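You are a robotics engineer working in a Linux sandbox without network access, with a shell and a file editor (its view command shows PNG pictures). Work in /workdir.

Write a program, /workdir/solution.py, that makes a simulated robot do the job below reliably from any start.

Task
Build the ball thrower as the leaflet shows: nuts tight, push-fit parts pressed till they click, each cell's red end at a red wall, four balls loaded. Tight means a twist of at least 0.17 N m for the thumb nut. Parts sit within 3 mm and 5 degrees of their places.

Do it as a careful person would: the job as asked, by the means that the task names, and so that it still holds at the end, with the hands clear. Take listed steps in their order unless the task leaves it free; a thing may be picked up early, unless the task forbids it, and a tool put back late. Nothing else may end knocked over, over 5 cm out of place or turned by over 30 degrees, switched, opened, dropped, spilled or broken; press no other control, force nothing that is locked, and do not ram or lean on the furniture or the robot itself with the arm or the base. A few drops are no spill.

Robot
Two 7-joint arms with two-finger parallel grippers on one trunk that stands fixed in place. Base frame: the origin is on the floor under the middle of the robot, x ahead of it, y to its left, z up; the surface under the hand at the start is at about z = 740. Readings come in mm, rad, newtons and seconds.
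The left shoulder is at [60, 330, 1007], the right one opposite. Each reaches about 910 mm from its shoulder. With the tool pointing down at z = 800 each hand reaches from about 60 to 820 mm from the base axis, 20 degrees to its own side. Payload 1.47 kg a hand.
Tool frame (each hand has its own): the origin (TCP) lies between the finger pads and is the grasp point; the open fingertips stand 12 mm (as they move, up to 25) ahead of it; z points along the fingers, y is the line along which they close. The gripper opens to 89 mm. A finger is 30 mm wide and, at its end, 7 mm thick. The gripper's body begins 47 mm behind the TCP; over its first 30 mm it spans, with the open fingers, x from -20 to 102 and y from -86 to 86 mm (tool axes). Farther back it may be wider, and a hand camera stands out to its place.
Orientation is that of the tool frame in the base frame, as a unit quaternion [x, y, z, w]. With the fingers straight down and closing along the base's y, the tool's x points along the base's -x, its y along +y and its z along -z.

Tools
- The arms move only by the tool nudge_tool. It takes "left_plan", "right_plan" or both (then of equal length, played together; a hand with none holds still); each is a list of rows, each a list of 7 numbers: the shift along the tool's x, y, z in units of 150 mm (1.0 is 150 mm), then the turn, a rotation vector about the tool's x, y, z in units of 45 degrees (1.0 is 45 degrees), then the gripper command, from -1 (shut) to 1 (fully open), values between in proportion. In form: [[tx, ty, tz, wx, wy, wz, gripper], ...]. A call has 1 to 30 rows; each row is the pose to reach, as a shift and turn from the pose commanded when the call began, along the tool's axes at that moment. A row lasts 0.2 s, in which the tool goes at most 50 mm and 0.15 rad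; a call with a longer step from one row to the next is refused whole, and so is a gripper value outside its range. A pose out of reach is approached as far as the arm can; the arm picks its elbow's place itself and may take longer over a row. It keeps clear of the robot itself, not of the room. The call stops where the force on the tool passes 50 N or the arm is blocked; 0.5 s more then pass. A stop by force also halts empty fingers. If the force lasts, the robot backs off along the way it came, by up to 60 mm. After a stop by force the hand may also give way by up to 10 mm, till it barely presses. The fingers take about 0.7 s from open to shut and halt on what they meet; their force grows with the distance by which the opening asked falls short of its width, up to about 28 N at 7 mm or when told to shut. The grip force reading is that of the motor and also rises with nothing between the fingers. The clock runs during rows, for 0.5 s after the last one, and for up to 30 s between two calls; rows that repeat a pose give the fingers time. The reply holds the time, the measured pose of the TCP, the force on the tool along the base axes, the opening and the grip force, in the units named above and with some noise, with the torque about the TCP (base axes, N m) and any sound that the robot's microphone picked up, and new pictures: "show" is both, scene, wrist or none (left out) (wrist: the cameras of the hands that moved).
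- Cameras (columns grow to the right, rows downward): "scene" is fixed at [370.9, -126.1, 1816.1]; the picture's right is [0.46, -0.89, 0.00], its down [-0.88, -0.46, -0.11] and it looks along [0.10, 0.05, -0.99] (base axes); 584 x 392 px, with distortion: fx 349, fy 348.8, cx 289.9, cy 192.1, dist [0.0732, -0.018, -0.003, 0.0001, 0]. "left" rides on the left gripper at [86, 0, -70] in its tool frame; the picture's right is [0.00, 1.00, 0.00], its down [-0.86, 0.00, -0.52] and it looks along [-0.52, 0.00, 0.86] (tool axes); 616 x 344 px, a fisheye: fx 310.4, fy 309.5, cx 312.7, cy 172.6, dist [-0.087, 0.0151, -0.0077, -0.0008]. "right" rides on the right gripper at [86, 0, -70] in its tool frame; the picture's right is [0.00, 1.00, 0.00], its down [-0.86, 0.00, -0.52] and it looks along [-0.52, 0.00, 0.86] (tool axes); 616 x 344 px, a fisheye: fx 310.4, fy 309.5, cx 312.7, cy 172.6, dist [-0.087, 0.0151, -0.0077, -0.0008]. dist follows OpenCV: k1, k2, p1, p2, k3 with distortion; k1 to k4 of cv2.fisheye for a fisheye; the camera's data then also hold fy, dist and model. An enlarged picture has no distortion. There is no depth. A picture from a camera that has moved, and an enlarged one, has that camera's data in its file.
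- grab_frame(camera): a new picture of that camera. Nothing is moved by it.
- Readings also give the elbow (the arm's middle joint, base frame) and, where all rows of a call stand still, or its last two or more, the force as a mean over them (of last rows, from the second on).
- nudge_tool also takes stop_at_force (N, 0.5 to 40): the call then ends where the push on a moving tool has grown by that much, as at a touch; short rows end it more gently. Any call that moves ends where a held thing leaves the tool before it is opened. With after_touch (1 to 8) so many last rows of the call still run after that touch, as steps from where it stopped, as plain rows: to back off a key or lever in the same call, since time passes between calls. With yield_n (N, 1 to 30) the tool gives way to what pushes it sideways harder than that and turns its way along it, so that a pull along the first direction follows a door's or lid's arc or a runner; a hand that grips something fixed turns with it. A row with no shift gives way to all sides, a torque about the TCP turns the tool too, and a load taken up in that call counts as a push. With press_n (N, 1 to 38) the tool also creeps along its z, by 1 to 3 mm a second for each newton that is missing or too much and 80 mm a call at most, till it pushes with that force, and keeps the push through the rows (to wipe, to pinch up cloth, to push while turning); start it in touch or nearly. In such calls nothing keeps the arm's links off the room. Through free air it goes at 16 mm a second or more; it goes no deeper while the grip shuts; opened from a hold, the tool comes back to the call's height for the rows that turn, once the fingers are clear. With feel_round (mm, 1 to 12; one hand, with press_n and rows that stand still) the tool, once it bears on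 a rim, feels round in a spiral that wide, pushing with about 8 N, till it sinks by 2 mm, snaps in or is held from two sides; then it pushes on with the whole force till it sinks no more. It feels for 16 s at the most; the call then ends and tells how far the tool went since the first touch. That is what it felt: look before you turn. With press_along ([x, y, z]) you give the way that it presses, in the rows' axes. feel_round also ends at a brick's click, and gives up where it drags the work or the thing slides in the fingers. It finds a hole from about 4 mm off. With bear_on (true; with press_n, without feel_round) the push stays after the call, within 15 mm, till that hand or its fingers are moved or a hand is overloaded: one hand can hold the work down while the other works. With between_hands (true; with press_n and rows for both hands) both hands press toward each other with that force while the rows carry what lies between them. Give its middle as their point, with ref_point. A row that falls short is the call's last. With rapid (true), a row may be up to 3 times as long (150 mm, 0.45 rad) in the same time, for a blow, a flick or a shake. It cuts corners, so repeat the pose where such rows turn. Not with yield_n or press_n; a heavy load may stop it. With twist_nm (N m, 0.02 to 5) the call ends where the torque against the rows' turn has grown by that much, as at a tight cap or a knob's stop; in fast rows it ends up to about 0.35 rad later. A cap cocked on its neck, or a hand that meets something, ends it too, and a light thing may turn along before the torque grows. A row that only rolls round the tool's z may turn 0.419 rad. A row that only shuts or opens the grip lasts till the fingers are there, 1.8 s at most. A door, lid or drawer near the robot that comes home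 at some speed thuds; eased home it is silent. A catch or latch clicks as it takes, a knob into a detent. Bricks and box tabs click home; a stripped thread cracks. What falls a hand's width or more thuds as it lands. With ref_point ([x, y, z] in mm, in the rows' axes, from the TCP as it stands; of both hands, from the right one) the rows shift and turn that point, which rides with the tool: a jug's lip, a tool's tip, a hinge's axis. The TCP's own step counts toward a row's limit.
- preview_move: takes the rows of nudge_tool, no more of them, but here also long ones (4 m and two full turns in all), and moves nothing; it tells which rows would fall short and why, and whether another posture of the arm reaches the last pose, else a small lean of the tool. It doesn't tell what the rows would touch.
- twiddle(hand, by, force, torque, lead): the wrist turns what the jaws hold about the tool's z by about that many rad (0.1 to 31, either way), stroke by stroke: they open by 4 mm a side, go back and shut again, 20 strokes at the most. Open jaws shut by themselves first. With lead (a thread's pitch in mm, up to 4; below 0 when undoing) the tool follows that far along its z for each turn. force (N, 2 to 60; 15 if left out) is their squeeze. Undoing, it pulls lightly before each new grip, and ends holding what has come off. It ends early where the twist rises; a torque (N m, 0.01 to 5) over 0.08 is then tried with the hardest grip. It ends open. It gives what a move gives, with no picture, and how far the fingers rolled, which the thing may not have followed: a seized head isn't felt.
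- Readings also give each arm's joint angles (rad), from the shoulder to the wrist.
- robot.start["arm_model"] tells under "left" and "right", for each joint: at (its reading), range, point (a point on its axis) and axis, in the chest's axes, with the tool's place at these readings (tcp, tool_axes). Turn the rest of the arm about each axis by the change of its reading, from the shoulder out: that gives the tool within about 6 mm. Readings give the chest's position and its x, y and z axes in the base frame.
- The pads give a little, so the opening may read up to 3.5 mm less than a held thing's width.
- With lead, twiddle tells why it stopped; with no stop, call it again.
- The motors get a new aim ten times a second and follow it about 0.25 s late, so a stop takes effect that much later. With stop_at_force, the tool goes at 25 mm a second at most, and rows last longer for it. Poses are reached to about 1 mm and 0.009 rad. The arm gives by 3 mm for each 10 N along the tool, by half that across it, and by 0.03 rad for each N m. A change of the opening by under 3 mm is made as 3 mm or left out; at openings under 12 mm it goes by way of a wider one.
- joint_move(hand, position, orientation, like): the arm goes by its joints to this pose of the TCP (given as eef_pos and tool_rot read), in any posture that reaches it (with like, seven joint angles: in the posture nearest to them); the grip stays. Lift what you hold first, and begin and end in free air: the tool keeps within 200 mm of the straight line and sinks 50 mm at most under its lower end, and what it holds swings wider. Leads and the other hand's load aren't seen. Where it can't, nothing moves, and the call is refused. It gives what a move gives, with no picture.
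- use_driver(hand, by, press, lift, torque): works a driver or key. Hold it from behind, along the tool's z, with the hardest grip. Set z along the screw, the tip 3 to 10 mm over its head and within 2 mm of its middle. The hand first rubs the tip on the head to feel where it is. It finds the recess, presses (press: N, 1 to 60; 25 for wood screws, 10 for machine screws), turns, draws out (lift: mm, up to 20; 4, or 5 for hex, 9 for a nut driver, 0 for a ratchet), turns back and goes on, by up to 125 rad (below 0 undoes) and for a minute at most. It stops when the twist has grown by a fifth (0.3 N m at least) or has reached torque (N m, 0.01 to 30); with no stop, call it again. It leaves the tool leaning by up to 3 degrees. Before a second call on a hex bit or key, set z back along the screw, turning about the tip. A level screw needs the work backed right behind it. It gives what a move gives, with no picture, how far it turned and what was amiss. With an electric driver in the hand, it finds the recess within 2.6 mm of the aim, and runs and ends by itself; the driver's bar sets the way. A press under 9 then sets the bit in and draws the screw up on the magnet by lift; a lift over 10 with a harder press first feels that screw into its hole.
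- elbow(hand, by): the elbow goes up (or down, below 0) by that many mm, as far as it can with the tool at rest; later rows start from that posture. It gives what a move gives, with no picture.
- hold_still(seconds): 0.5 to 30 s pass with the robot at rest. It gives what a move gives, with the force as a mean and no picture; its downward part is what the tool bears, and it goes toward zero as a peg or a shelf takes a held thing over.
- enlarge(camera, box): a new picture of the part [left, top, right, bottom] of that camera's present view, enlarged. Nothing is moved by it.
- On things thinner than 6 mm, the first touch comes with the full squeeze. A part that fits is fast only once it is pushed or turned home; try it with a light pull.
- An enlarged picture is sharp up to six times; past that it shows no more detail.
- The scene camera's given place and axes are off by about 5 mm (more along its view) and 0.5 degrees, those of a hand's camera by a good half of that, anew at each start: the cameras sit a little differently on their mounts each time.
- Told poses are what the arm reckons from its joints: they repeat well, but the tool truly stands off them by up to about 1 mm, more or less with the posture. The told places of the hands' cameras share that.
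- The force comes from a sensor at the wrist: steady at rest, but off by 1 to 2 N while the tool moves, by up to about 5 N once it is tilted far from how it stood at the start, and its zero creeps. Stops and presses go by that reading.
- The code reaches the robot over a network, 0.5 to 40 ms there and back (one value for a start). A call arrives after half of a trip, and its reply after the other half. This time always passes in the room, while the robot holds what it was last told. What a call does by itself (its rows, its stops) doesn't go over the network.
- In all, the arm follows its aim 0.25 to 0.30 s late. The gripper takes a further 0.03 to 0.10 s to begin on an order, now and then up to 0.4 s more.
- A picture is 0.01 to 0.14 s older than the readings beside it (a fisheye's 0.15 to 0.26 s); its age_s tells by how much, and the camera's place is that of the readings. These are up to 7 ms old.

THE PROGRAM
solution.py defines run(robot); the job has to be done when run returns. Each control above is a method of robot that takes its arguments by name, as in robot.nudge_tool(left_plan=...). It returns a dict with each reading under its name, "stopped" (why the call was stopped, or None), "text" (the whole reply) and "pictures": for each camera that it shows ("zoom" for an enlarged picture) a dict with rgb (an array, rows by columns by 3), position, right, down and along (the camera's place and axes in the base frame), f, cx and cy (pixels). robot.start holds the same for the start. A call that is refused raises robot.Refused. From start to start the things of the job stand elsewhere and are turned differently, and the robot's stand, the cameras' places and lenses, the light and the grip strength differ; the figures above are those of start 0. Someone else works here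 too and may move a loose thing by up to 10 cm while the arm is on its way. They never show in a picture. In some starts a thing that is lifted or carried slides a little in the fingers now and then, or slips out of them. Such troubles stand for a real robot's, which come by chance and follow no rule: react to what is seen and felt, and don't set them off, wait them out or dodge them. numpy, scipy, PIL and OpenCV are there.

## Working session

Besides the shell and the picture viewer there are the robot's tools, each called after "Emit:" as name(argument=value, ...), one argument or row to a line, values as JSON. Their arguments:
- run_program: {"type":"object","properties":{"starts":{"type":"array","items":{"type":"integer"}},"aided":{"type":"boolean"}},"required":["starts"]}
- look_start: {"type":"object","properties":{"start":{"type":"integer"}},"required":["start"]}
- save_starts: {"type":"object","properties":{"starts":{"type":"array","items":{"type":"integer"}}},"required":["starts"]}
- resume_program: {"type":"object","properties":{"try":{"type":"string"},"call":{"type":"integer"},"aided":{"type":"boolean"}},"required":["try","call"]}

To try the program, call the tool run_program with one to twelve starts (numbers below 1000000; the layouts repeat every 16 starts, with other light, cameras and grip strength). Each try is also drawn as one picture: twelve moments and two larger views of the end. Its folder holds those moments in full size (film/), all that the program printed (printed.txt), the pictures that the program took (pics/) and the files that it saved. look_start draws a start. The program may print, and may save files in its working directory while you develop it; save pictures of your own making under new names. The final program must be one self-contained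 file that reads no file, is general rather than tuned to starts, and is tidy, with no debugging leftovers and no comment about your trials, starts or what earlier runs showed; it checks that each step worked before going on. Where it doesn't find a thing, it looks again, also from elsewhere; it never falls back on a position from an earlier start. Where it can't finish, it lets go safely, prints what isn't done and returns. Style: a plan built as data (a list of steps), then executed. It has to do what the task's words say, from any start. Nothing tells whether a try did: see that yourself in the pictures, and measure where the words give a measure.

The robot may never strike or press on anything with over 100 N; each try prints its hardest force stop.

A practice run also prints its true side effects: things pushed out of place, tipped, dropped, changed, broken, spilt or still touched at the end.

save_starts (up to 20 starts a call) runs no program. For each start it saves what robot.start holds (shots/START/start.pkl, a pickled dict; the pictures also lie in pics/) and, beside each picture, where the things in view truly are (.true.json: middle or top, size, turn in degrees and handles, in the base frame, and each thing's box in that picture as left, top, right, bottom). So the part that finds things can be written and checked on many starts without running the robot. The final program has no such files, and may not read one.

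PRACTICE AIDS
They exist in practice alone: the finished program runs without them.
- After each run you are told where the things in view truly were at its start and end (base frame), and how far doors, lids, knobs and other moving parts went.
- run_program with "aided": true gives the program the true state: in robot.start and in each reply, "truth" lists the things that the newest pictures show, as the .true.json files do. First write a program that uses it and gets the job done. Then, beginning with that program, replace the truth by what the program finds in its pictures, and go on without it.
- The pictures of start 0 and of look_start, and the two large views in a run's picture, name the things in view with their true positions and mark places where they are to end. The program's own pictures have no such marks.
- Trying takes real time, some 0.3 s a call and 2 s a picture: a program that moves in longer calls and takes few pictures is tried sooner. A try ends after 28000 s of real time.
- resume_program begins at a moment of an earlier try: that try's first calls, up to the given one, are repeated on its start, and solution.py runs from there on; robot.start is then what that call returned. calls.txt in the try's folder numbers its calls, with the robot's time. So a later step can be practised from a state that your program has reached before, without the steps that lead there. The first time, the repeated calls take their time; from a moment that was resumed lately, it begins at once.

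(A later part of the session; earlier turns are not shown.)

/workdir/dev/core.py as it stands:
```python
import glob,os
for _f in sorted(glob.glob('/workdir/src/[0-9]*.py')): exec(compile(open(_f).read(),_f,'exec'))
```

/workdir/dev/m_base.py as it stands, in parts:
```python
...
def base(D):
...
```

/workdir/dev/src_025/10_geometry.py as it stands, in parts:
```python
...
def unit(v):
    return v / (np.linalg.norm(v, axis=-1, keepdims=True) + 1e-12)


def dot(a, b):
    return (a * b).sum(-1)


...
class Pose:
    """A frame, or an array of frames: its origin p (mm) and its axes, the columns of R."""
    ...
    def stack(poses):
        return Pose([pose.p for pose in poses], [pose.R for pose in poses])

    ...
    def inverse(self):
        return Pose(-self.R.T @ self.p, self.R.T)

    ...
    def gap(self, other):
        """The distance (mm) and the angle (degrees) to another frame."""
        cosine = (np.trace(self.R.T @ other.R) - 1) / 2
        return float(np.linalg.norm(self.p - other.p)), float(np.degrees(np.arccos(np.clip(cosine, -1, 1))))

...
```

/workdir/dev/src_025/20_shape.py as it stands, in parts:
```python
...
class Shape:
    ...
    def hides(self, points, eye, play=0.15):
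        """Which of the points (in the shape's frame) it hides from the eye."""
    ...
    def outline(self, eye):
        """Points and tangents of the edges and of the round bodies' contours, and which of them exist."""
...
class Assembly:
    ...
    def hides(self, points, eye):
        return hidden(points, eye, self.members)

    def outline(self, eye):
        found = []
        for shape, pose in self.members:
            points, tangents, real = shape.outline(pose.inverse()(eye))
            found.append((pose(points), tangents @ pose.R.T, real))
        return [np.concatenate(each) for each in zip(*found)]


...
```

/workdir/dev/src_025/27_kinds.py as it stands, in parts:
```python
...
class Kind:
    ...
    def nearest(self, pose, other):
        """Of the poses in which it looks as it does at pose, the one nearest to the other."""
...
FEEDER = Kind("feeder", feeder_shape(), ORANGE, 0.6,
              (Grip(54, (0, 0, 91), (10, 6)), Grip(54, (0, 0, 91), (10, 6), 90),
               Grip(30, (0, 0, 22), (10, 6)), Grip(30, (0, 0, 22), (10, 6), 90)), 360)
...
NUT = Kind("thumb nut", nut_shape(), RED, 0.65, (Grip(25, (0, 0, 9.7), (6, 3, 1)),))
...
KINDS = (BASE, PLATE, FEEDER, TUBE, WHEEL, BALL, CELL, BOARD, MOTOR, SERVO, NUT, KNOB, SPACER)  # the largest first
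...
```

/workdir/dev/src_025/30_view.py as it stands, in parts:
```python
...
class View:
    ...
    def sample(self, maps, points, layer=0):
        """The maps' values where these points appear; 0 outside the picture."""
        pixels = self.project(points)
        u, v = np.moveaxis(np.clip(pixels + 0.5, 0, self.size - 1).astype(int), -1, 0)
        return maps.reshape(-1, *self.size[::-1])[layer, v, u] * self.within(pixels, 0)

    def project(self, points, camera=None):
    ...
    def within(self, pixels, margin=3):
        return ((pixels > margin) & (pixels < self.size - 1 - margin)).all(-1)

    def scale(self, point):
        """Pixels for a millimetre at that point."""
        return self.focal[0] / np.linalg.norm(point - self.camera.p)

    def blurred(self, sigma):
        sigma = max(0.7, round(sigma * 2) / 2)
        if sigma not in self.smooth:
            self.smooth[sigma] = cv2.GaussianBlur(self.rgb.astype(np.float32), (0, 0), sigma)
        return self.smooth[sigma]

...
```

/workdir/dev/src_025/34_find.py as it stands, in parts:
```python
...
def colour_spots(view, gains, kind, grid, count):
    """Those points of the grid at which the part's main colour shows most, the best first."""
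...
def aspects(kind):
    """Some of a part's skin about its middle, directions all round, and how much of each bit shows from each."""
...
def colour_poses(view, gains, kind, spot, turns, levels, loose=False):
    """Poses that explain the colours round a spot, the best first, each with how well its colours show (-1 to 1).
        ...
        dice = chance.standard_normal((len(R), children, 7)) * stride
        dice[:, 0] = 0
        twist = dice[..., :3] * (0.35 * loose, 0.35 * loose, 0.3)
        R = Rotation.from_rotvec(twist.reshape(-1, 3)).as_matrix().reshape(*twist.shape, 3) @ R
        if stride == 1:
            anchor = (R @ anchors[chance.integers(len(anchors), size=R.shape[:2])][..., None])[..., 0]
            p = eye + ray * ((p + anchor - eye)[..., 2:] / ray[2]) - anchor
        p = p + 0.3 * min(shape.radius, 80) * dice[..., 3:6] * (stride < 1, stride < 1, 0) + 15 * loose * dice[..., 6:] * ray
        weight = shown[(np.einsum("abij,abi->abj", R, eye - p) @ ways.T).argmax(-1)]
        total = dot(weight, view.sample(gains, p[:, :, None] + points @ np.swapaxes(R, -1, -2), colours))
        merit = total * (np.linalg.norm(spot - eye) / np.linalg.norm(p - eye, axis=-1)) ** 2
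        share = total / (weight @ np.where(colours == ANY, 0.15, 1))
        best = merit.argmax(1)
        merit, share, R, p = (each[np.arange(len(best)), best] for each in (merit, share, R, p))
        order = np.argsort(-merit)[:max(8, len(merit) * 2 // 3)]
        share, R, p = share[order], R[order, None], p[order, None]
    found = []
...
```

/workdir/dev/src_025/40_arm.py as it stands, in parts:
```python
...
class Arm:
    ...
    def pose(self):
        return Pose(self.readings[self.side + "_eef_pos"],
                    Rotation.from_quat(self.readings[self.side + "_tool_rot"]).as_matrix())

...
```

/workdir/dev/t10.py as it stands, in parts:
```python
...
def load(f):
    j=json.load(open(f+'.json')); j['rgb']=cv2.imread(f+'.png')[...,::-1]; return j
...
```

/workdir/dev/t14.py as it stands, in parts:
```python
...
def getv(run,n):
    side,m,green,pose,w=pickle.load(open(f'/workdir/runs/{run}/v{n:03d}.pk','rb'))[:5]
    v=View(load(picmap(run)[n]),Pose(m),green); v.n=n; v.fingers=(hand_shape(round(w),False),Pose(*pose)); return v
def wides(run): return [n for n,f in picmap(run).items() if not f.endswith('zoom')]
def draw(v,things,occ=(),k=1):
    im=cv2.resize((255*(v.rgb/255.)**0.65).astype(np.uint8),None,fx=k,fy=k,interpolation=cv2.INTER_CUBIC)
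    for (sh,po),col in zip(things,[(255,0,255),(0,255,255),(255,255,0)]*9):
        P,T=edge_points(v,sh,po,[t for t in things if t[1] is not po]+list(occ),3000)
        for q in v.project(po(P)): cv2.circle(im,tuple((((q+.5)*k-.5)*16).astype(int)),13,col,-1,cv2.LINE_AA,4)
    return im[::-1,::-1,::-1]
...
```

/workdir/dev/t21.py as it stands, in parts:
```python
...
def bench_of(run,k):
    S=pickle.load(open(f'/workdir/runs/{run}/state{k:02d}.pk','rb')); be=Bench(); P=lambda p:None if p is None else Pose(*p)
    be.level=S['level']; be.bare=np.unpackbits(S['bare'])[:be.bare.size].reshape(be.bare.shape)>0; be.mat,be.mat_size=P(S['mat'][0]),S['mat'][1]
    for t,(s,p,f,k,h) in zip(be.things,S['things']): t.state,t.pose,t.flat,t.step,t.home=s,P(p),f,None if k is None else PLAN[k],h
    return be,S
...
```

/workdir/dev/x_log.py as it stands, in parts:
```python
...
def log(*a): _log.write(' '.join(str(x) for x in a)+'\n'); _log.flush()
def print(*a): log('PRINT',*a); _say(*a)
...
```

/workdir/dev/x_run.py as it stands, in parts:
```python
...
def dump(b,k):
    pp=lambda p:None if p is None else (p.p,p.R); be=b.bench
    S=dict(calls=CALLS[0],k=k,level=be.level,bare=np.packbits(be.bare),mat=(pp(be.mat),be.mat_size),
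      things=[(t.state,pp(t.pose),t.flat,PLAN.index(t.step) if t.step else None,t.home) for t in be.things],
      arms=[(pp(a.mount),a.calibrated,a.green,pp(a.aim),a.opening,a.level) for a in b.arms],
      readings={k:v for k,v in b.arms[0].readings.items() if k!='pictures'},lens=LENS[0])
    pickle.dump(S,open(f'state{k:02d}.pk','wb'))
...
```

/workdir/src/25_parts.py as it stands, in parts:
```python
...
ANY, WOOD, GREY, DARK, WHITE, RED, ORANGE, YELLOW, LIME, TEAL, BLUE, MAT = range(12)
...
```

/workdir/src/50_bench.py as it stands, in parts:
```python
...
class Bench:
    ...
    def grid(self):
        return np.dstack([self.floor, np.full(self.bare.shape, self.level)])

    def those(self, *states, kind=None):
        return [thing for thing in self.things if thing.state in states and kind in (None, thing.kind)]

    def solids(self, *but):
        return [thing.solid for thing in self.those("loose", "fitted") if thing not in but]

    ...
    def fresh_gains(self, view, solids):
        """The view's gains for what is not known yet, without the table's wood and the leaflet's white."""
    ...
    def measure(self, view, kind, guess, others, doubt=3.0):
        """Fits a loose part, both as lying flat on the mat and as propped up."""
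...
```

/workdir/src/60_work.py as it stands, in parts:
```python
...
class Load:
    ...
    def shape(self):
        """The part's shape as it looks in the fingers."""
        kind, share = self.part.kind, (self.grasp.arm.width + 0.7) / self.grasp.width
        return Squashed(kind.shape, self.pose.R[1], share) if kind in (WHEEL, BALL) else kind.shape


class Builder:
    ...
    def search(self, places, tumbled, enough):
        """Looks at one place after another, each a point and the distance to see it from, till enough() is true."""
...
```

View /tmp/o.png

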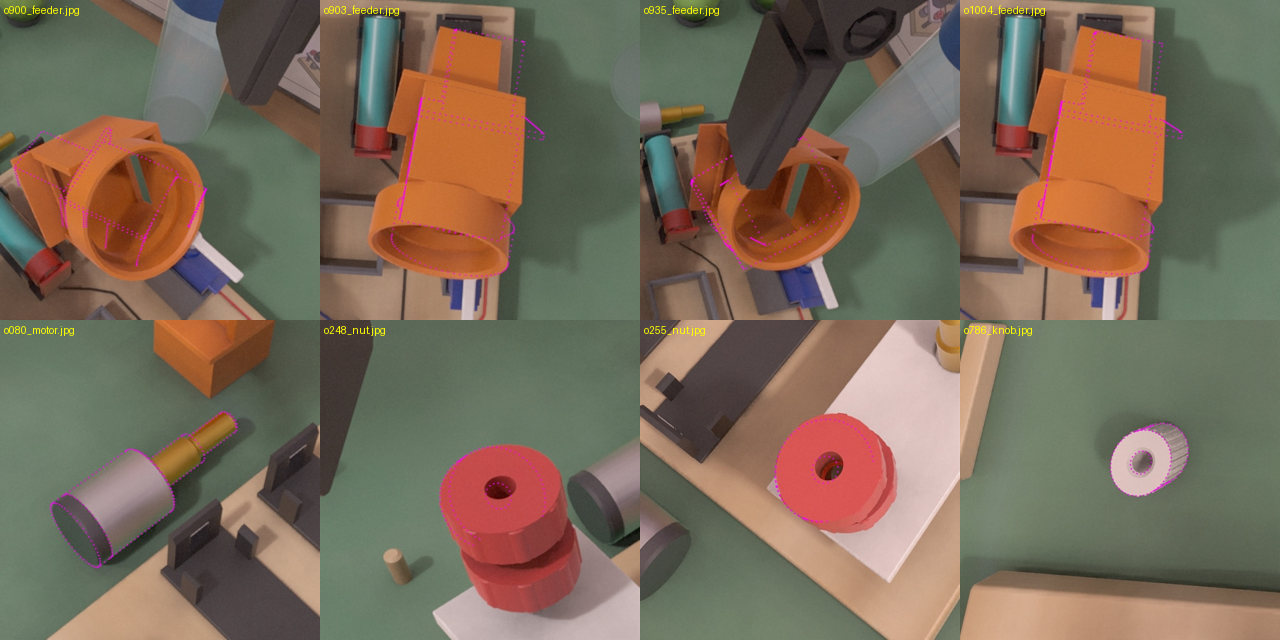

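```bash
cd /workdir; cat > /tmp/a.py <<'E'
exec(open('/workdir/dev/t21.py').read())
w=[n for n in wides('026_start2') if 498<n<520]; print(w)
ims=[draw(getv('026_start2',n),[]) for n in w[:4]]
cv2.imwrite('/tmp/o.png',np.vstack([np.hstack(ims[:2]),np.hstack(ims[2:4])]))
E
export OMP_NUM_THREADS=1; python3 /tmp/a.py; head -20 dev/t10.py
```

```text
[500, 504, 506, 508, 512, 514, 518]
import sys,pickle,json,time
sys.path.insert(0,'/workdir/dev')
exec(open('/workdir/dev/core.py').read())
np.set_printoptions(precision=2,suppress=True,linewidth=200)
KN={'base':BASE,'plate':PLATE,'motor':MOTOR,'spacer':SPACER,'nut':NUT,'wheel':WHEEL,'cell':CELL,'board':BOARD,'knob':KNOB,'servo':SERVO,'feeder':FEEDER,'tube':TUBE,'ball':BALL}
LAY=[('base',0,0,0,0),('plate',170,35.5,10,90),('motor',-170,5.5,0,0),('motor',-230,5.5,0,0),('spacer',-170,-59,0,0),('spacer',-225,-59,0,0),('nut',-289,-54,0,0),('nut',-349,-54,0,0),
('wheel',245,155.5,0,0),('wheel',335,155.5,0,0),('cell',330,0.4,9.2,0),('cell',330,-54.6,9.2,0),('board',255,15.3,0,0),('knob',255,77.3,0,0),('servo',245,-54.6,0,0),('feeder',-175.3,84.5,0,0),('tube',-86.4,164,0,0)]+[('ball',x,y,20,0) for x in(-250,-320) for y in (85,155)]
def truth(i):
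    T={}
    for c in ['scene','left','right']:
        for t in json.load(open(f'/workdir/shots/{i%16}/pics/000_{c}.true.json'))['things']: T.setdefault(t['name'],set()).add(tuple(t['centre']))
    b=np.array(list(T['thrower base'])[0]); b[2]=748
    w=np.mean(list(T['flywheel']),0); n=np.mean(list(T['thumb nut']),0); d=w-n
    yaw=np.degrees(np.arctan2(d[1],d[0])-np.arctan2(155.5+54,290+319))
    O=Pose(b,turn(Z,yaw))
    return [(KN[n],O*Pose((x,y,z),turn(Z,a)@(turn(Y,90) if n=='cell' else np.eye(3)))) for n,x,y,z,a in LAY]
def load(f):
    j=json.load(open(f+'.json')); j['rgb']=cv2.imread(f+'.png')[...,::-1]; return j
if __name__=='__main__':
    for k in KN.values(): print(k.name,[R[2] for R in rests(k)])
```

View /tmp/o.png

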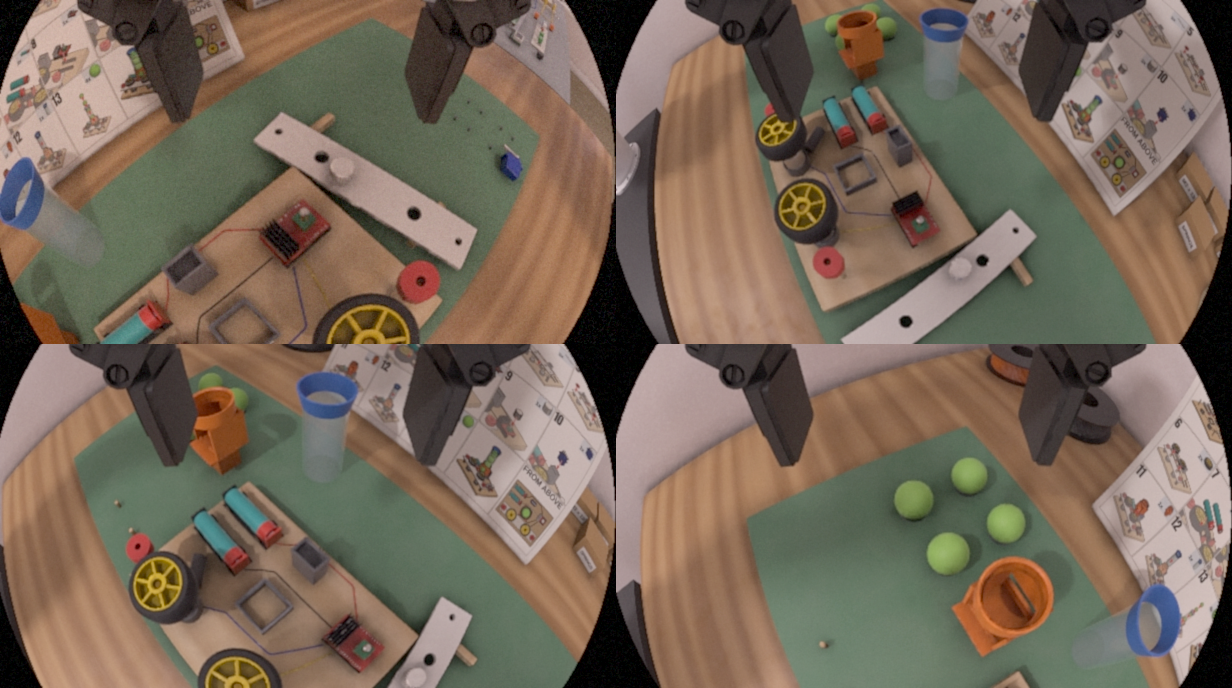

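```bash
cd /workdir; cat dev/core.py; cat > dev/t24.py <<'E'
exec(open('/workdir/dev/t21.py').read())
def case(run,k,n,kind):
    be,S=bench_of(run,k); v=getv(run,n)
    for t in be.those('loose',kind=kind): t.state='lost'
    others=[v.fingers,*be.solids()]; gains=be.fresh_gains(v,others)
    g=be.grid.reshape(-1,3); g=g[v.within(v.project(g))]
    return be,v,others,gains,colour_spots(v,gains,kind,g,1)[0]
if sys.argv[0].endswith('t24.py'):
  ims=[]
  for k,n,kind in [(15,900,FEEDER),(15,903,FEEDER),(15,935,FEEDER),(15,1039,FEEDER),(7,248,NUT),(7,254,NUT),(7,255,NUT),(7,345,NUT)]:
    be,v,others,gains,spot=case('026_start7',k,n,kind); t=time.time()
    turns=list(Rotation.random(14,random_state=1).as_matrix())
    c=colour_poses(v,gains,kind,spot,turns,[be.level+h for h in (0,25,50)],True); t1=time.time()
    s=[be.measure(v,kind,p,others,3+kind.shape.radius/25) for _,p in c]
    s=[max(a,be.measure(v,kind,a.pose,others,3+kind.shape.radius/25),key=lambda s:s.merit) for a in s]
    b=max(s,key=lambda s:s.merit)
    print(n,len(c),f'{t1-t:.1f} {time.time()-t1:.1f}',np.array([a.support for a in s]),be.base.pose.inverse()(b.pose.p),(be.base.pose.R.T@b.pose.R)[:,2])
    ims.append(cv2.resize(draw(v,[(kind.shape,b.pose)],others),(320,320)))
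  cv2.imwrite('/tmp/o.png',np.vstack([np.hstack(ims[:4]),np.hstack(ims[4:])]))
E
export OMP_NUM_THREADS=1; python3 dev/t24.py
```

```text
import glob,os
for _f in sorted(glob.glob('/workdir/src/[0-9]*.py')): exec(compile(open(_f).read(),_f,'exec'))
900 18 2.7 1.8 [0.16 0.18 0.16 0.11 0.14 0.23 0.12 0.12 0.15 0.22 0.11 0.18 0.14 0.15 0.22 0.13 0.13 0.11] [ -7.33  35.75 141.43] [-0.56  0.08 -0.83]
903 18 2.4 2.0 [0.18 0.17 0.13 0.31 0.14 0.11 0.09 0.21 0.1  0.11 0.1  0.1  0.17 0.08 0.12 0.09 0.08 0.13] [-25.61  45.35 120.29] [-0.39  0.19 -0.9 ]
935 19 2.4 1.6 [0.2  0.15 0.23 0.14 0.18 0.19 0.17 0.18 0.15 0.13 0.16 0.16 0.22 0.13 0.13 0.17 0.23 0.16 0.19] [-44.65  27.63 112.83] [ 0.1   0.45 -0.89]
1039 17 2.3 2.0 [0.14 0.2  0.11 0.12 0.09 0.08 0.09 0.22 0.11 0.08 0.08 0.1  0.09 0.34 0.12 0.1  0.12] [-107.02   54.8    69.41] [ 0.97  0.07 -0.21]
248 13 2.4 1.4 [0.71 0.71 0.2  0.33 0.71 0.41 0.38 0.71 0.7  0.38 0.33 0.33 0.71] [-98.42 -49.75  75.19] [-0. -0.  1.]
254 17 2.4 1.2 [0.22 0.29 0.25 0.33 0.31 0.43 0.21 0.26 0.29 0.2  0.34 0.67 0.41 0.81 0.2  0.49 0.21] [-99.22 -49.46  75.27] [-0.  0.  1.]
255 18 2.1 1.3 [0.21 0.27 0.21 0.49 0.26 0.68 0.49 0.25 0.15 0.44 0.22 0.45 0.27 0.27 0.11 0.86 0.22 0.67] [-99.24 -49.44  75.22] [-0.  0.  1.]
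345 11 2.2 1.2 [0.7  0.7  0.69 0.38 0.3  0.18 0.71 0.7  0.7  0.24 0.34] [-98.01 -49.83  75.89] [-0. -0.  1.]
```

```bash
cd /workdir; cat > dev/t25.py <<'E'
exec(open('/workdir/dev/t24.py').read())
@functools.lru_cache(None)
def profiles(kind):
    shape,ways=kind.shape,aspects(kind)[2]; found=[]
    for way in ways:
        eye=shape.middle+220*way; points,tangents,real=shape.outline(eye)
        index=np.flatnonzero(real&~shape.hides(points,eye)); index=index[np.linspace(0,len(index)-1,100).astype(int)]
        found.append((points[index]-shape.middle,tangents[index]))
    return np.array(found).swapaxes(0,1)
def ridges(view,blur):
    rgb=view.blurred(1.5); gx,gy=(cv2.Sobel(rgb,-1,*d,scale=0.125*1.5/3)*3/(rgb+25) for d in ((1,0),(0,1)))
    size=np.linalg.norm(np.dstack([gx,gy]),axis=-1); angle=0.5*np.arctan2(2*dot(gx,gy),dot(gx,gx)-dot(gy,gy))
    plain=np.clip((size-LOW)/HIGH,0,1); maps=[]
    for k in range(12):
        edge=(plain>0.5)&(np.cos(2*(angle-k*np.pi/12))>0.85)
        edge=cv2.morphologyEx(edge.astype(np.uint8),cv2.MORPH_OPEN,np.ones((2,2)))
        maps.append(cv2.distanceTransform(1-edge,cv2.DIST_L2,3))
    return np.array(maps)
LOW,HIGH=0.012,0.03; LAM=1.5
def any_poses(view,gains,kind,spot,low,high,N=3000,seed=0):
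    shape,eye,chance=kind.shape,view.camera.p,np.random.default_rng(seed)
    points,colours,ways,shown=aspects(kind); P,T=profiles(kind); far=ridges(view,0)
    ray=unit(spot-eye); R=Rotation.random(N,random_state=seed).as_matrix()[:,None]
    own=shown[(np.einsum('abij,i->abj',R,-ray)@ways.T).argmax(-1)]*(colours==kind.colour)+1e-9
    centre=(R@((own@points)/own.sum(-1,keepdims=True))[...,None])[...,0]
    p=eye+ray*((chance.uniform(low,high,(N,1,1))+centre[...,2:]-eye[2])/ray[2])-centre
    for stride,children,keep in ((0,1,300),(1,12,100),(0.8,20,50),(0.6,30,30),(0.4,30,20),(0.3,30,20),(0.2,30,15),(0.1,30,15),(0.1,30,15)):
        dice=chance.standard_normal((len(R),children,7))*stride; dice[:,0]=0
        twist=dice[...,:3]*0.17
        R=Rotation.from_rotvec(twist.reshape(-1,3)).as_matrix().reshape(*twist.shape,3)@R
        p=p+0.08*shape.radius*dice[...,3:6]+12*dice[...,6:]*ray
        way=(np.einsum('abij,abi->abj',R,eye-p)@ways.T).argmax(-1); Rt=np.swapaxes(R,-1,-2)
        total=dot(shown[way],view.sample(gains,p[:,:,None]+points@Rt,colours))*(np.linalg.norm(spot-eye)/np.linalg.norm(p-eye,axis=-1))**2
        if stride==0: best_total=max(total.max(),1e-6)
        at=p[:,:,None]+P[way]@Rt; d=view.project(at+T[way]@Rt)-view.project(at)
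        layer=np.round(np.arctan2(d[...,0],-d[...,1])*12/np.pi).astype(int)%12
        tol=view.scale(p[0,0])*shape.radius*(0.02+0.05*(stride or 1))
        edges=view.sample(np.exp(-0.5*(far/tol)**2),at,layer).mean(-1)
        merit=total/best_total+LAM*edges
        best=merit.argmax(1); merit,R,p=(e[np.arange(len(best)),best] for e in (merit,R,p))
        order=np.argsort(-merit)[:keep]; merit,R,p=merit[order],R[order,None],p[order,None]
    found=[]
    for value,R,p in zip(merit,R[:,0],p[:,0]):
        pose=Pose(p-R@shape.middle,R)
        if all(np.any(np.greater(kind.nearest(o,pose).gap(pose),(5,15))) for _,o in found): found.append((value,pose))
    return found
def centroid(v,gains,kind,spot):
    n,lab=cv2.connectedComponents((gains[kind.colour]>0).astype(np.uint8)); u=v.project(spot).round().astype(int)
    return lab==lab[u[1],u[0]]
if sys.argv[0].endswith('t25.py'):
  ims=[]
  for k,n,kind in [(15,900,FEEDER),(15,903,FEEDER),(15,935,FEEDER),(15,1039,FEEDER),(7,248,NUT),(7,254,NUT),(7,255,NUT),(7,345,NUT)]:
    be,v,others,gains,spot=case('026_start7',k,n,kind); profiles(kind); t=time.time()
    c=any_poses(v,gains,kind,spot,be.level+5,be.level+100); t1=time.time()
    s=[be.measure(v,kind,p,others,3+kind.shape.radius/25) for _,p in c[:6]]
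    b=max(s,key=lambda s:s.merit)
    print(n,len(c),f'{t1-t:.1f} {time.time()-t1:.1f}',np.array([a for a,_ in c[:6]]),np.array([a.support for a in s]),be.base.pose.inverse()(b.pose.p),(be.base.pose.R.T@b.pose.R)[:,2])
    ims.append(cv2.resize(draw(v,[(kind.shape,b.pose)],others),(320,320)))
  cv2.imwrite('/tmp/o.png',np.vstack([np.hstack(ims[:4]),np.hstack(ims[4:])]))
E
export OMP_NUM_THREADS=1; python3 dev/t25.py
```

```text
900 11 1.0 0.3 [2.12 2.08 2.06 2.04 2.04 2.01] [0.13 0.17 0.11 0.14 0.16 0.1 ] [-36.4   34.58 117.4 ] [ 0.01  0.34 -0.94]
903 9 0.8 0.3 [2.38 2.3  2.19 2.15 2.14 2.13] [0.53 0.51 0.22 0.21 0.18 0.36] [-95.05  57.13  31.85] [ 0.76 -0.13  0.64]
935 14 0.9 0.2 [2.49 2.42 2.41 2.27 2.23 2.22] [0.23 0.23 0.22 0.17 0.17 0.21] [-27.13  26.83 122.88] [-0.3   0.36 -0.89]
1039 11 0.9 0.3 [2.45 2.25 2.19 2.13 2.13 2.12] [0.51 0.23 0.18 0.2  0.34 0.17] [-95.19  57.06  31.69] [ 0.76 -0.13  0.64]
248 9 0.9 0.2 [2.54 2.05 2.03 2.02 2.   2.  ] [0.31 0.23 0.41 0.26 0.22 0.24] [-142.43  -26.92   37.39] [ 0.64 -0.32  0.7 ]
254 14 0.9 0.2 [2.67 2.49 2.43 2.42 2.36 2.34] [0.15 0.25 0.19 0.13 0.48 0.2 ] [-99.38 -58.62  89.85] [ 0.02  0.98 -0.22]
255 13 0.8 0.2 [2.42 2.4  2.37 2.33 2.3  2.25] [0.18 0.33 0.39 0.17 0.51 0.3 ] [-98.11 -43.65  50.86] [-0.    0.96  0.28]
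345 8 0.9 0.4 [2.98 2.91 2.85 2.65 2.43 2.31] [0.69 0.69 0.71 0.69 0.34 0.33] [-98.   -49.83  75.9 ] [-0. -0.  1.]
```

```bash
cd /workdir; cat > /tmp/a.py <<'E'
exec(open('/workdir/dev/t25.py').read())
be,v,others,gains,spot=case('026_start7',15,903,FEEDER)
true=be.measure(v,FEEDER,any_poses(v,gains,FEEDER,spot,be.level+5,be.level+100)[0][1],others,5).pose
pickle.dump((true.p,true.R),open('/tmp/feeder_true.pk','wb'))
ims=[];ims2=[]
for k,n,kind in [(15,900,FEEDER),(15,903,FEEDER),(15,935,FEEDER),(7,254,NUT)]:
    be,v,others,gains,spot=case('026_start7',k,n,kind)
    s=be.measure(v,FEEDER,true,others,3); print(n,s.support,s.match,s.in_view,v.size,v.scale(true.p),rel:=true.gap(s.pose))
    ims.append(cv2.resize(draw(v,[(FEEDER.shape,s.pose)],others),(320,320)))
    e=(ridges(v,0).min(0)==0).astype(np.uint8)*255; g=((gains[kind.colour]+1)*60).astype(np.uint8)
    ims2.append(cv2.resize(np.dstack([e,e,np.maximum(e,g)])[::-1,::-1],(320,320),interpolation=cv2.INTER_AREA))
cv2.imwrite('/tmp/o.png',np.vstack([np.hstack(ims),np.hstack(ims2)]))
E
export OMP_NUM_THREADS=1; python3 /tmp/a.py
```

```text
900 0.553031117763092 0.9542601387684277 0.9999999999899333 [616 616] 3.2746721286239064 (0.687002573835392, 0.3875119958757081)
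903 0.5332965219887638 0.9670740054702627 0.9999999999914561 [616 616] 3.832031493636091 (0.01125570821926136, 0.002437834597752755)
935 0.5278288895299903 0.9204349054854215 0.8520988387870132 [616 616] 2.619483080358657 (0.5938309171050814, 0.5894599292194415)
254 0.0 2.145319662306917e-06 0.009543278906649598 [616 616] 5.261064646017101 (0.0, 0.0)
```

View /tmp/o.png

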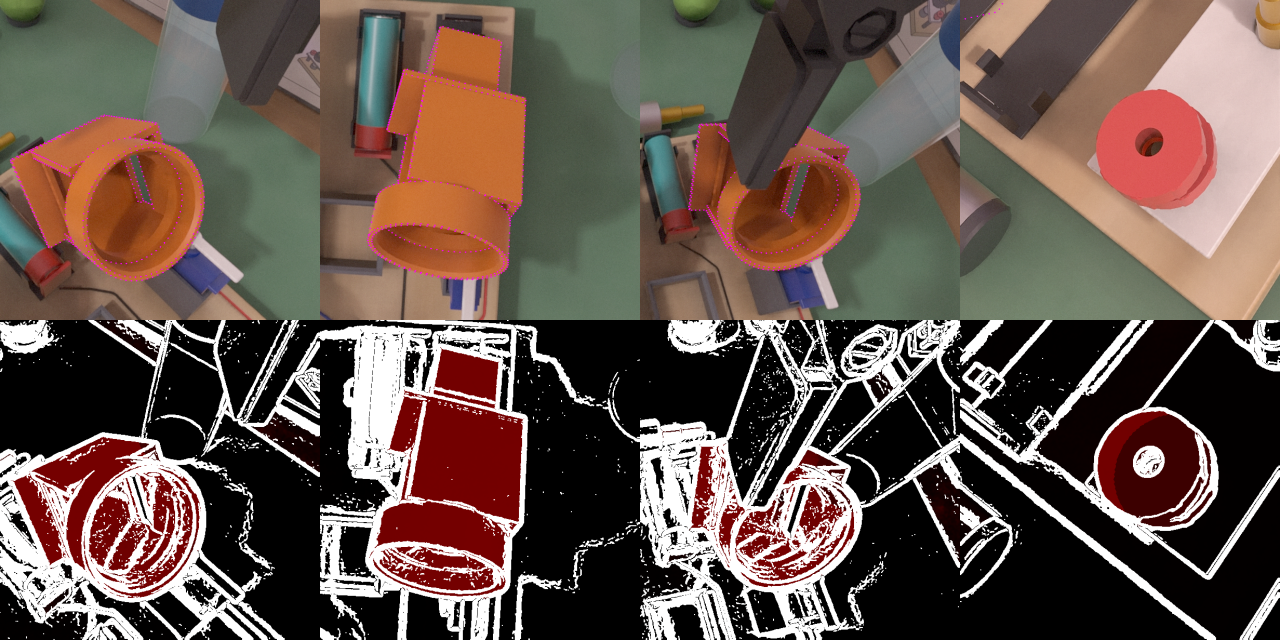

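```bash
cd /workdir; cat > dev/t26.py <<'E'
exec(open('/workdir/dev/t25.py').read())
KK={k.name:k for k in KINDS}
def bench_cases():
    out=[]
    for run in ('026_start7','026_start2','025_start1'):
        k=0; seen={}
        for l in open(f'/workdir/runs/{run}/log.txt'):
            m=re.match(r'=== (\d+)',l)
            if m: k=int(m[1])
            m=re.match(r' +#(\d+) identify (.*) at \[(.*?)\] up \[(.*?)\] sup (\S+) match .* sure True',l)
            if m and m[2] not in('base','ball'):
                at=np.array(m[3].split(),float); key=(m[2],tuple((at/15).round()))
                if key in seen or (m[2]=='spacer' and at[1]<-200): continue
                seen[key]=1; out.append((run,k,int(m[1]),KK[m[2]],at,float(m[5])))
    out+=[('026_start7',15,n,FEEDER,np.array([-95,57,32.]),0.53) for n in (900,903,935,1001,1004,1036,1039)]
    out+=[('026_start7',7,n,NUT,np.array([-98.5,-49.5,75.]),0.7) for n in (248,254,255,345,352,387)]
    return out
def prepare():
    C=[]
    for run,k,n,kind,at,sup in bench_cases():
        be,S=bench_of(run,k); v=getv(run,n); P=be.base.pose(at)
        for t in be.those('loose',kind=kind):
            if np.linalg.norm(t.pose.p-P)<70 or k>0: t.state='lost'
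        others=[v.fingers,*be.solids()]; gains=be.fresh_gains(v,others)
        g=be.grid.reshape(-1,3); px=v.project(g); g=g[(abs(px-v.size/2)<v.size*0.3).all(1)]
        sp=colour_spots(v,gains,kind,g,1)
        if sp: C.append((run,n,kind,be,v,others,gains,sp[0],P,sup))
    return C
def ridges(view,blur):
    logs=np.log(view.blurred(SIG)+25); gx,gy=(cv2.Sobel(logs,-1,*d) for d in ((1,0),(0,1)))
    edge=cv2.Canny(np.int16(1000*gx),np.int16(1000*gy),LO,HI,L2gradient=True)>0
    angle=np.arctan2(2*dot(gx,gy),dot(gx,gx)-dot(gy,gy))
    return np.array([cv2.distanceTransform(np.uint8(~edge|(np.cos(angle-k*np.pi/6)<0.85)),cv2.DIST_L2,3) for k in range(12)])
SIG,LO,HI=1.5,50,120
def evaluate(C,search,top=6,verbose=False):
    ok={}; t=time.time()
    for run,n,kind,be,v,others,gains,spot,P,sup in C:
        c=search(v,gains,kind,spot,be.level+5,be.level+100)
        s=[be.measure(v,kind,p,others,3+kind.shape.radius/25) for _,p in c[:top]]
        b=max(s,key=lambda s:s.merit); good=b.support>0.88*sup
        ok.setdefault(kind.name,[]).append(good)
        if verbose and not good: print(run,n,kind.name,sup,np.array([a.support for a in s]),b.pose.p-P)
    print(' '.join(f'{k.split()[-1]} {sum(v)}/{len(v)}' for k,v in ok.items()),'all',sum(map(sum,ok.values())),'/',len(C),f'{(time.time()-t)/len(C):.1f}s')
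if sys.argv[0].endswith('t26.py'):
    C=prepare(); evaluate(C,any_poses,verbose=True)
E
export OMP_NUM_THREADS=1; time python3 dev/t26.py
```

```text
bash:  7636 Killed                     python3 dev/t26.py

real	0m36.660s
user	0m7.926s
sys	0m13.843s
```

```bash
cd /workdir; free -g | head -2; python3 - <<'E'
s=open('dev/t26.py').read()
s=s.replace("def prepare():\n    C=[]\n    for run,k,n,kind,at,sup in bench_cases():","def prepare(every=1):\n    for run,k,n,kind,at,sup in bench_cases()[::-every]:")
s=s.replace("if sp: C.append((run,n,kind,be,v,others,gains,sp[0],P,sup))\n    return C","if sp: yield run,n,kind,be,v,others,gains,sp[0],P,sup")
s=s.replace("'/',len(C),f'{(time.time()-t)/len(C):.1f}s'","'/',sum(map(len,ok.values())),f'{(time.time()-t):.0f}s'")
open('dev/t26.py','w').write(s)
E
export OMP_NUM_THREADS=1; time python3 dev/t26.py
```

```text
               total        used        free      shared  buff/cache   available
Mem:               3           0           3           0           0           3
026_start7 387 thumb nut 0.7 [0.   0.19 0.15 0.22 0.   0.21] [-5.21 -6.13  7.26]
026_start7 352 thumb nut 0.7 [0.25 0.24 0.15 0.44 0.17 0.  ] [  6.    -0.05 -19.45]
026_start7 255 thumb nut 0.7 [0.11 0.18 0.23 0.13 0.18 0.17] [-2.26  0.96 -2.61]
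026_start7 254 thumb nut 0.7 [0.25 0.18 0.18 0.22 0.26 0.46] [  7.19  -2.04 -16.26]
026_start7 1039 feeder 0.53 [0.17 0.23 0.17 0.16 0.16 0.22] [ 0.1   9.16 17.85]
026_start7 1036 feeder 0.53 [0.11 0.15 0.13 0.11 0.12 0.1 ] [-21.45 -77.34  88.2 ]
026_start7 1004 feeder 0.53 [0.24 0.25 0.16 0.16 0.18 0.12] [-4.59  1.65 73.16]
026_start7 1001 feeder 0.53 [0.12 0.12 0.09 0.13 0.14 0.15] [-34.97 -52.03  96.61]
026_start7 935 feeder 0.53 [0.18 0.17 0.17 0.19 0.23 0.16] [-27.8  -60.49  74.47]
026_start7 903 feeder 0.53 [0.29 0.23 0.22 0.18 0.17 0.21] [-4.58  1.37 73.41]
026_start7 900 feeder 0.53 [0.16 0.13 0.12 0.14 0.09 0.17] [-21.85 -80.1   84.75]
025_start1 163 knob 0.51 [0.45 0.45] [  0.26  -0.32 -16.97]
025_start1 21 spacer 0.78 [0.56 0.64 0.55 0.56 0.39] [-0.62 55.03 31.08]
025_start1 10 tube 0.75 [0.13 0.14 0.13 0.15 0.15 0.21] [-13.48 -10.4   27.68]
025_start1 9 feeder 0.58 [0.19 0.18 0.15 0.18 0.16 0.14] [-1.61 15.31 99.48]
026_start2 705 feeder 0.57 [0.26 0.19 0.26 0.2  0.25 0.21] [ 9.65  7.1  99.07]
026_start2 463 control board 0.42 [0.27 0.2  0.29 0.34 0.22 0.29] [-9.13  4.15 37.38]
026_start2 207 clamp plate 0.83 [0.47 0.51 0.52 0.3  0.47 0.29] [-73.37  43.76  74.28]
026_start2 175 spacer 0.7 [0.22 0.31 0.22 0.   0.3  0.22] [-25.52 -23.58  27.75]
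026_start2 136 spacer 0.64 [0.34 0.21 0.23 0.23 0.22 0.2 ] [13.47  9.21 24.99]
026_start2 107 spacer 0.66 [0.34 0.31 0.26 0.31 0.33 0.31] [ -5.9  -10.42  19.55]
026_start2 14 motor 0.49 [0.42 0.42 0.43 0.42 0.42 0.42] [ 1.56 59.86 -0.07]
026_start2 10 tube 0.7 [0.15 0.18 0.11 0.11 0.15 0.16] [-16.01 -12.85  23.72]
026_start2 9 feeder 0.58 [0.15 0.15 0.15 0.13 0.13 0.13] [ 26.96 -11.66  47.27]
026_start7 1011 tube 0.59 [0.13 0.12 0.18 0.11 0.17 0.11] [-94.8   19.39 104.49]
026_start7 786 knob 0.55 [0.37 0.36 0.28 0.32 0.39 0.32] [-10.07  -5.17  15.94]
026_start7 625 flywheel 0.61 [0.53 0.35 0.36] [  0.1    0.43 -21.96]
026_start7 9 tube 0.57 [0.16 0.16 0.14 0.09 0.15 0.11] [-46.6  -31.23 124.52]
026_start7 8 feeder 0.51 [0.2  0.15 0.16 0.12 0.15 0.12] [-1.58 15.72 99.52]
nut 10/14 feeder 0/11 knob 5/7 cell 9/9 plate 4/5 motor 10/11 servo 6/6 board 5/6 flywheel 14/15 spacer 7/11 tube 2/6 all 72 / 101 151s
real	2m31.717s
user	2m19.971s
sys	0m11.741s
```

```bash
cd /workdir; cat > /tmp/a.py <<'E'
exec(open('/workdir/dev/t26.py').read())
true=Pose(*pickle.load(open('/tmp/feeder_true.pk','rb')))
def terms(view,gains,kind,spot,pose,far):
    points,colours,ways,shown=aspects(kind); P,T=profiles(kind); eye=view.camera.p; R=pose.R; p=pose(kind.shape.middle)
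    way=(ways@(R.T@(eye-p))).argmax()
    total=shown[way]@view.sample(gains,p+points@R.T,colours)*(np.linalg.norm(spot-eye)/np.linalg.norm(p-eye))**2
    at=p+P[way]@R.T; d=view.project(at+T[way]@R.T)-view.project(at); layer=np.round(np.arctan2(d[...,0],-d[...,1])*12/np.pi).astype(int)%12
    return np.array([total]+[view.sample(np.exp(-0.5*(far/(view.scale(p)*t))**2),at,layer).mean() for t in (5,3,1.5,0.7)])
ims=[]
for n in (900,903,935,1039):
    be,v,others,gains,spot=case('026_start7',15,n,FEEDER); far=ridges(v,0)
    print(n,'true',terms(v,gains,FEEDER,spot,true,far))
    c=any_poses(v,gains,FEEDER,spot,be.level+5,be.level+100)
    for _,p in c[:2]: print('    ',terms(v,gains,FEEDER,spot,p,far),true.gap(p))
    e=(far.min(0)<1).astype(np.uint8)*255; g=((gains[ORANGE]+1)*60).astype(np.uint8)
    ims.append(cv2.resize(np.dstack([e,e,np.maximum(e,g)])[::-1,::-1],(320,320),interpolation=cv2.INTER_AREA))
cv2.imwrite('/tmp/o.png',np.hstack(ims))
E
export OMP_NUM_THREADS=1; python3 /tmp/a.py
```

```text
900 true [1.23 0.99 0.98 0.92 0.77]
     [2.   0.94 0.86 0.65 0.39] (122.72439847530971, 172.31691373274512)
     [1.92 0.94 0.87 0.68 0.42] (119.7478681127458, 174.09185354629508)
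903 true [1.43 1.   0.99 0.96 0.86]
     [1.86 0.92 0.87 0.72 0.47] (137.26334444842382, 147.1628792887274)
     [1.59 0.97 0.93 0.8  0.55] (73.21303873882252, 174.6878371072056)
935 true [0.32 0.95 0.91 0.8  0.62]
     [1.37 0.94 0.88 0.72 0.47] (104.35531903048387, 171.19761615282943)
     [1.41 0.94 0.87 0.71 0.44] (135.54927487185049, 170.33519358642644)
1039 true [1.44 1.   0.99 0.95 0.85]
     [1.61 0.97 0.92 0.79 0.57] (87.35463513828067, 178.45480129967632)
     [1.52 0.97 0.93 0.79 0.52] (82.57009685367919, 79.75058328424053)
```

View /tmp/o.png

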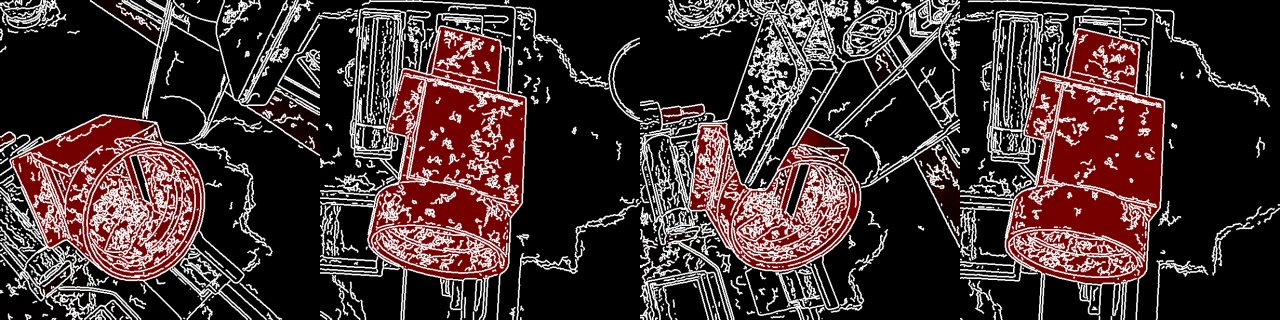

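```bash
cd /workdir; cat > dev/t27.py <<'E'
exec(open('/workdir/dev/t26.py').read())
NW=300
@functools.lru_cache(None)
def aspects2(kind):
    shape,k=kind.shape,np.arange(NW)+0.5
    up,ra=1-2*k/len(k),k*np.pi*(3-5**0.5)
    ways=np.stack([np.sqrt(1-up**2)*np.cos(ra),np.sqrt(1-up**2)*np.sin(ra),up],1); found=[]
    cell=max(1.4*shape.step,shape.radius/20); points=shape.points-shape.middle; chance=np.random.default_rng(0)
    for way in ways:
        order=np.argsort(-points@way); across=unit(np.cross(way,[0.6,0.8,0]))
        flat=points[order]@np.array([across,np.cross(way,across)]).T/(1-points[order]@way/220)[:,None]
        seen=order[np.unique(np.round(flat/cell)@(1000,1),return_index=True)[1]]
        some=seen[np.linspace(0,len(seen)-1,200).astype(int)]
        eye=shape.middle+220*way; e,t,real=shape.outline(eye); i=np.flatnonzero(real); i=i[::len(i)//300+1]
        i=i[~shape.hides(e[i],eye)]; i=i[np.linspace(0,len(i)-1,80).astype(int)]
        found.append((points[some],shape.colours[some],len(seen)*cell**2,e[i]-shape.middle,t[i]))
    return ways,*map(np.array,zip(*found))
SCHED=((0,1,300),(1,12,100),(0.8,20,50),(0.6,30,30),(0.4,30,20),(0.3,30,20),(0.2,30,15),(0.1,30,15),(0.1,30,15))
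TA,TB=0.015,0.05
def search2(view,gains,kind,spot,low,high,N=4000,seed=0):
    shape,eye,chance=kind.shape,view.camera.p,np.random.default_rng(seed)
    ways,S,C,A,P,T=aspects2(kind); far=ridges(view,0)
    ray=unit(spot-eye); R=Rotation.random(N,random_state=seed).as_matrix()[:,None]
    own=(C==kind.colour)[...,None]+1e-9; cen=(S*own).sum(1)/own.sum(1)
    centre=(R@cen[(np.einsum('abij,i->abj',R,-ray)@ways.T).argmax(-1)][...,None])[...,0]
    p=eye+ray*((chance.uniform(low,high,(N,1,1))+centre[...,2:]-eye[2])/ray[2])-centre
    for stride,children,keep in SCHED:
        dice=chance.standard_normal((len(R),children,7))*stride; dice[:,0]=0
        twist=dice[...,:3]*0.17
        R=Rotation.from_rotvec(twist.reshape(-1,3)).as_matrix().reshape(*twist.shape,3)@R
        p=p+0.08*shape.radius*dice[...,3:6]+12*dice[...,6:]*ray
        way=(np.einsum('abij,abi->abj',R,eye-p)@ways.T).argmax(-1); Rt=np.swapaxes(R,-1,-2)
        total=view.sample(gains,p[:,:,None]+S[way]@Rt,C[way]).mean(-1)*A[way]/dot(p-eye,p-eye)
        if stride==0: best_total=max(total.max(),1e-9)
        at=p[:,:,None]+P[way]@Rt; d=view.project(at+T[way]@Rt)-view.project(at)
        layer=np.round(np.arctan2(d[...,0],-d[...,1])*12/np.pi).astype(int)%12
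        tol=view.scale(p[0,0])*shape.radius*(TA+TB*(stride or 1))
        edges=view.sample(np.exp(-0.5*(far/tol)**2),at,layer).mean(-1)
        merit=total/best_total+LAM*edges
        best=merit.argmax(1); merit,R,p=(e[np.arange(len(best)),best] for e in (merit,R,p))
        order=np.argsort(-merit)[:keep]; merit,R,p=merit[order],R[order,None],p[order,None]
    found=[]
    for value,R,p in zip(merit,R[:,0],p[:,0]):
        pose=Pose(p-R@shape.middle,R)
        if all(np.any(np.greater(kind.nearest(o,pose).gap(pose),(5,15))) for _,o in found): found.append((value,pose))
    return found
LO,HI=120,240
if sys.argv[0].endswith('t27.py'):
    exec(sys.argv[1]); evaluate(prepare(),search2,verbose=len(sys.argv)>2)
E
export OMP_NUM_THREADS=1; (python3 dev/t27.py "pass" v > /tmp/r1.txt &  python3 dev/t27.py "LO,HI=200,400" > /tmp/r2.txt; wait); cat /tmp/r1.txt /tmp/r2.txt
```

```text
026_start7 387 thumb nut 0.7 [0.25 0.14 0.2  0.18 0.33 0.23] [-5.23  4.12 16.66]
026_start7 352 thumb nut 0.7 [0.24 0.29 0.25 0.17 0.34 0.17] [  4.61   0.08 -21.35]
026_start7 345 thumb nut 0.7 [0.38 0.34 0.24] [ 2.4   5.55 13.31]
026_start7 254 thumb nut 0.7 [0.19 0.25 0.22 0.3  0.55 0.22] [  3.09   0.06 -16.61]
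026_start7 248 thumb nut 0.7 [0.34 0.29 0.34 0.16 0.18 0.24] [2.55 8.56 9.05]
026_start7 935 feeder 0.53 [0.2  0.18 0.19 0.18 0.18 0.15] [ 26.64 -34.35 -40.63]
025_start1 21 spacer 0.78 [0.63 0.56 0.65 0.65] [-2.18 58.29 27.27]
025_start1 10 tube 0.75 [0.17 0.2  0.2  0.19 0.15 0.2 ] [  7.5  -30.41 164.3 ]
026_start2 705 feeder 0.57 [0.36 0.22 0.26 0.21 0.28 0.24] [-0.74 -1.85 -0.33]
026_start2 207 clamp plate 0.83 [0.37 0.47 0.46 0.47 0.27 0.54] [-42.4   26.49  46.66]
026_start2 175 spacer 0.7 [0.22 0.31 0.22 0.36 0.24 0.  ] [-22.06 -19.08  -7.89]
026_start2 17 knob 0.49 [0.37 0.42 0.42 0.37 0.41 0.35] [ 3.99 -5.46  3.99]
026_start2 14 motor 0.49 [0.43 0.42 0.42 0.41 0.42 0.42] [ 1.56 59.86 -0.08]
026_start2 9 feeder 0.58 [0.29 0.34 0.17 0.18 0.31 0.15] [-17.32 -21.95  79.97]
026_start7 1011 tube 0.59 [0.13 0.19 0.17 0.16 0.16 0.13] [-103.1    -6.89  113.52]
026_start7 756 control board 0.52 [0.44 0.35 0.21 0.43 0.46 0.25] [  9.16 -14.   -26.24]
026_start7 9 tube 0.57 [0.15 0.15 0.16 0.11 0.12 0.17] [ -1.94  -1.59 -29.75]
nut 9/14 feeder 8/11 knob 6/7 cell 9/9 plate 4/5 motor 10/11 servo 6/6 board 5/6 flywheel 15/15 spacer 9/11 tube 3/6 all 84 / 101 111s
nut 9/14 feeder 9/11 knob 7/7 cell 9/9 plate 4/5 motor 11/11 servo 6/6 board 5/6 flywheel 14/15 spacer 7/11 tube 2/6 all 83 / 101 110s
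```

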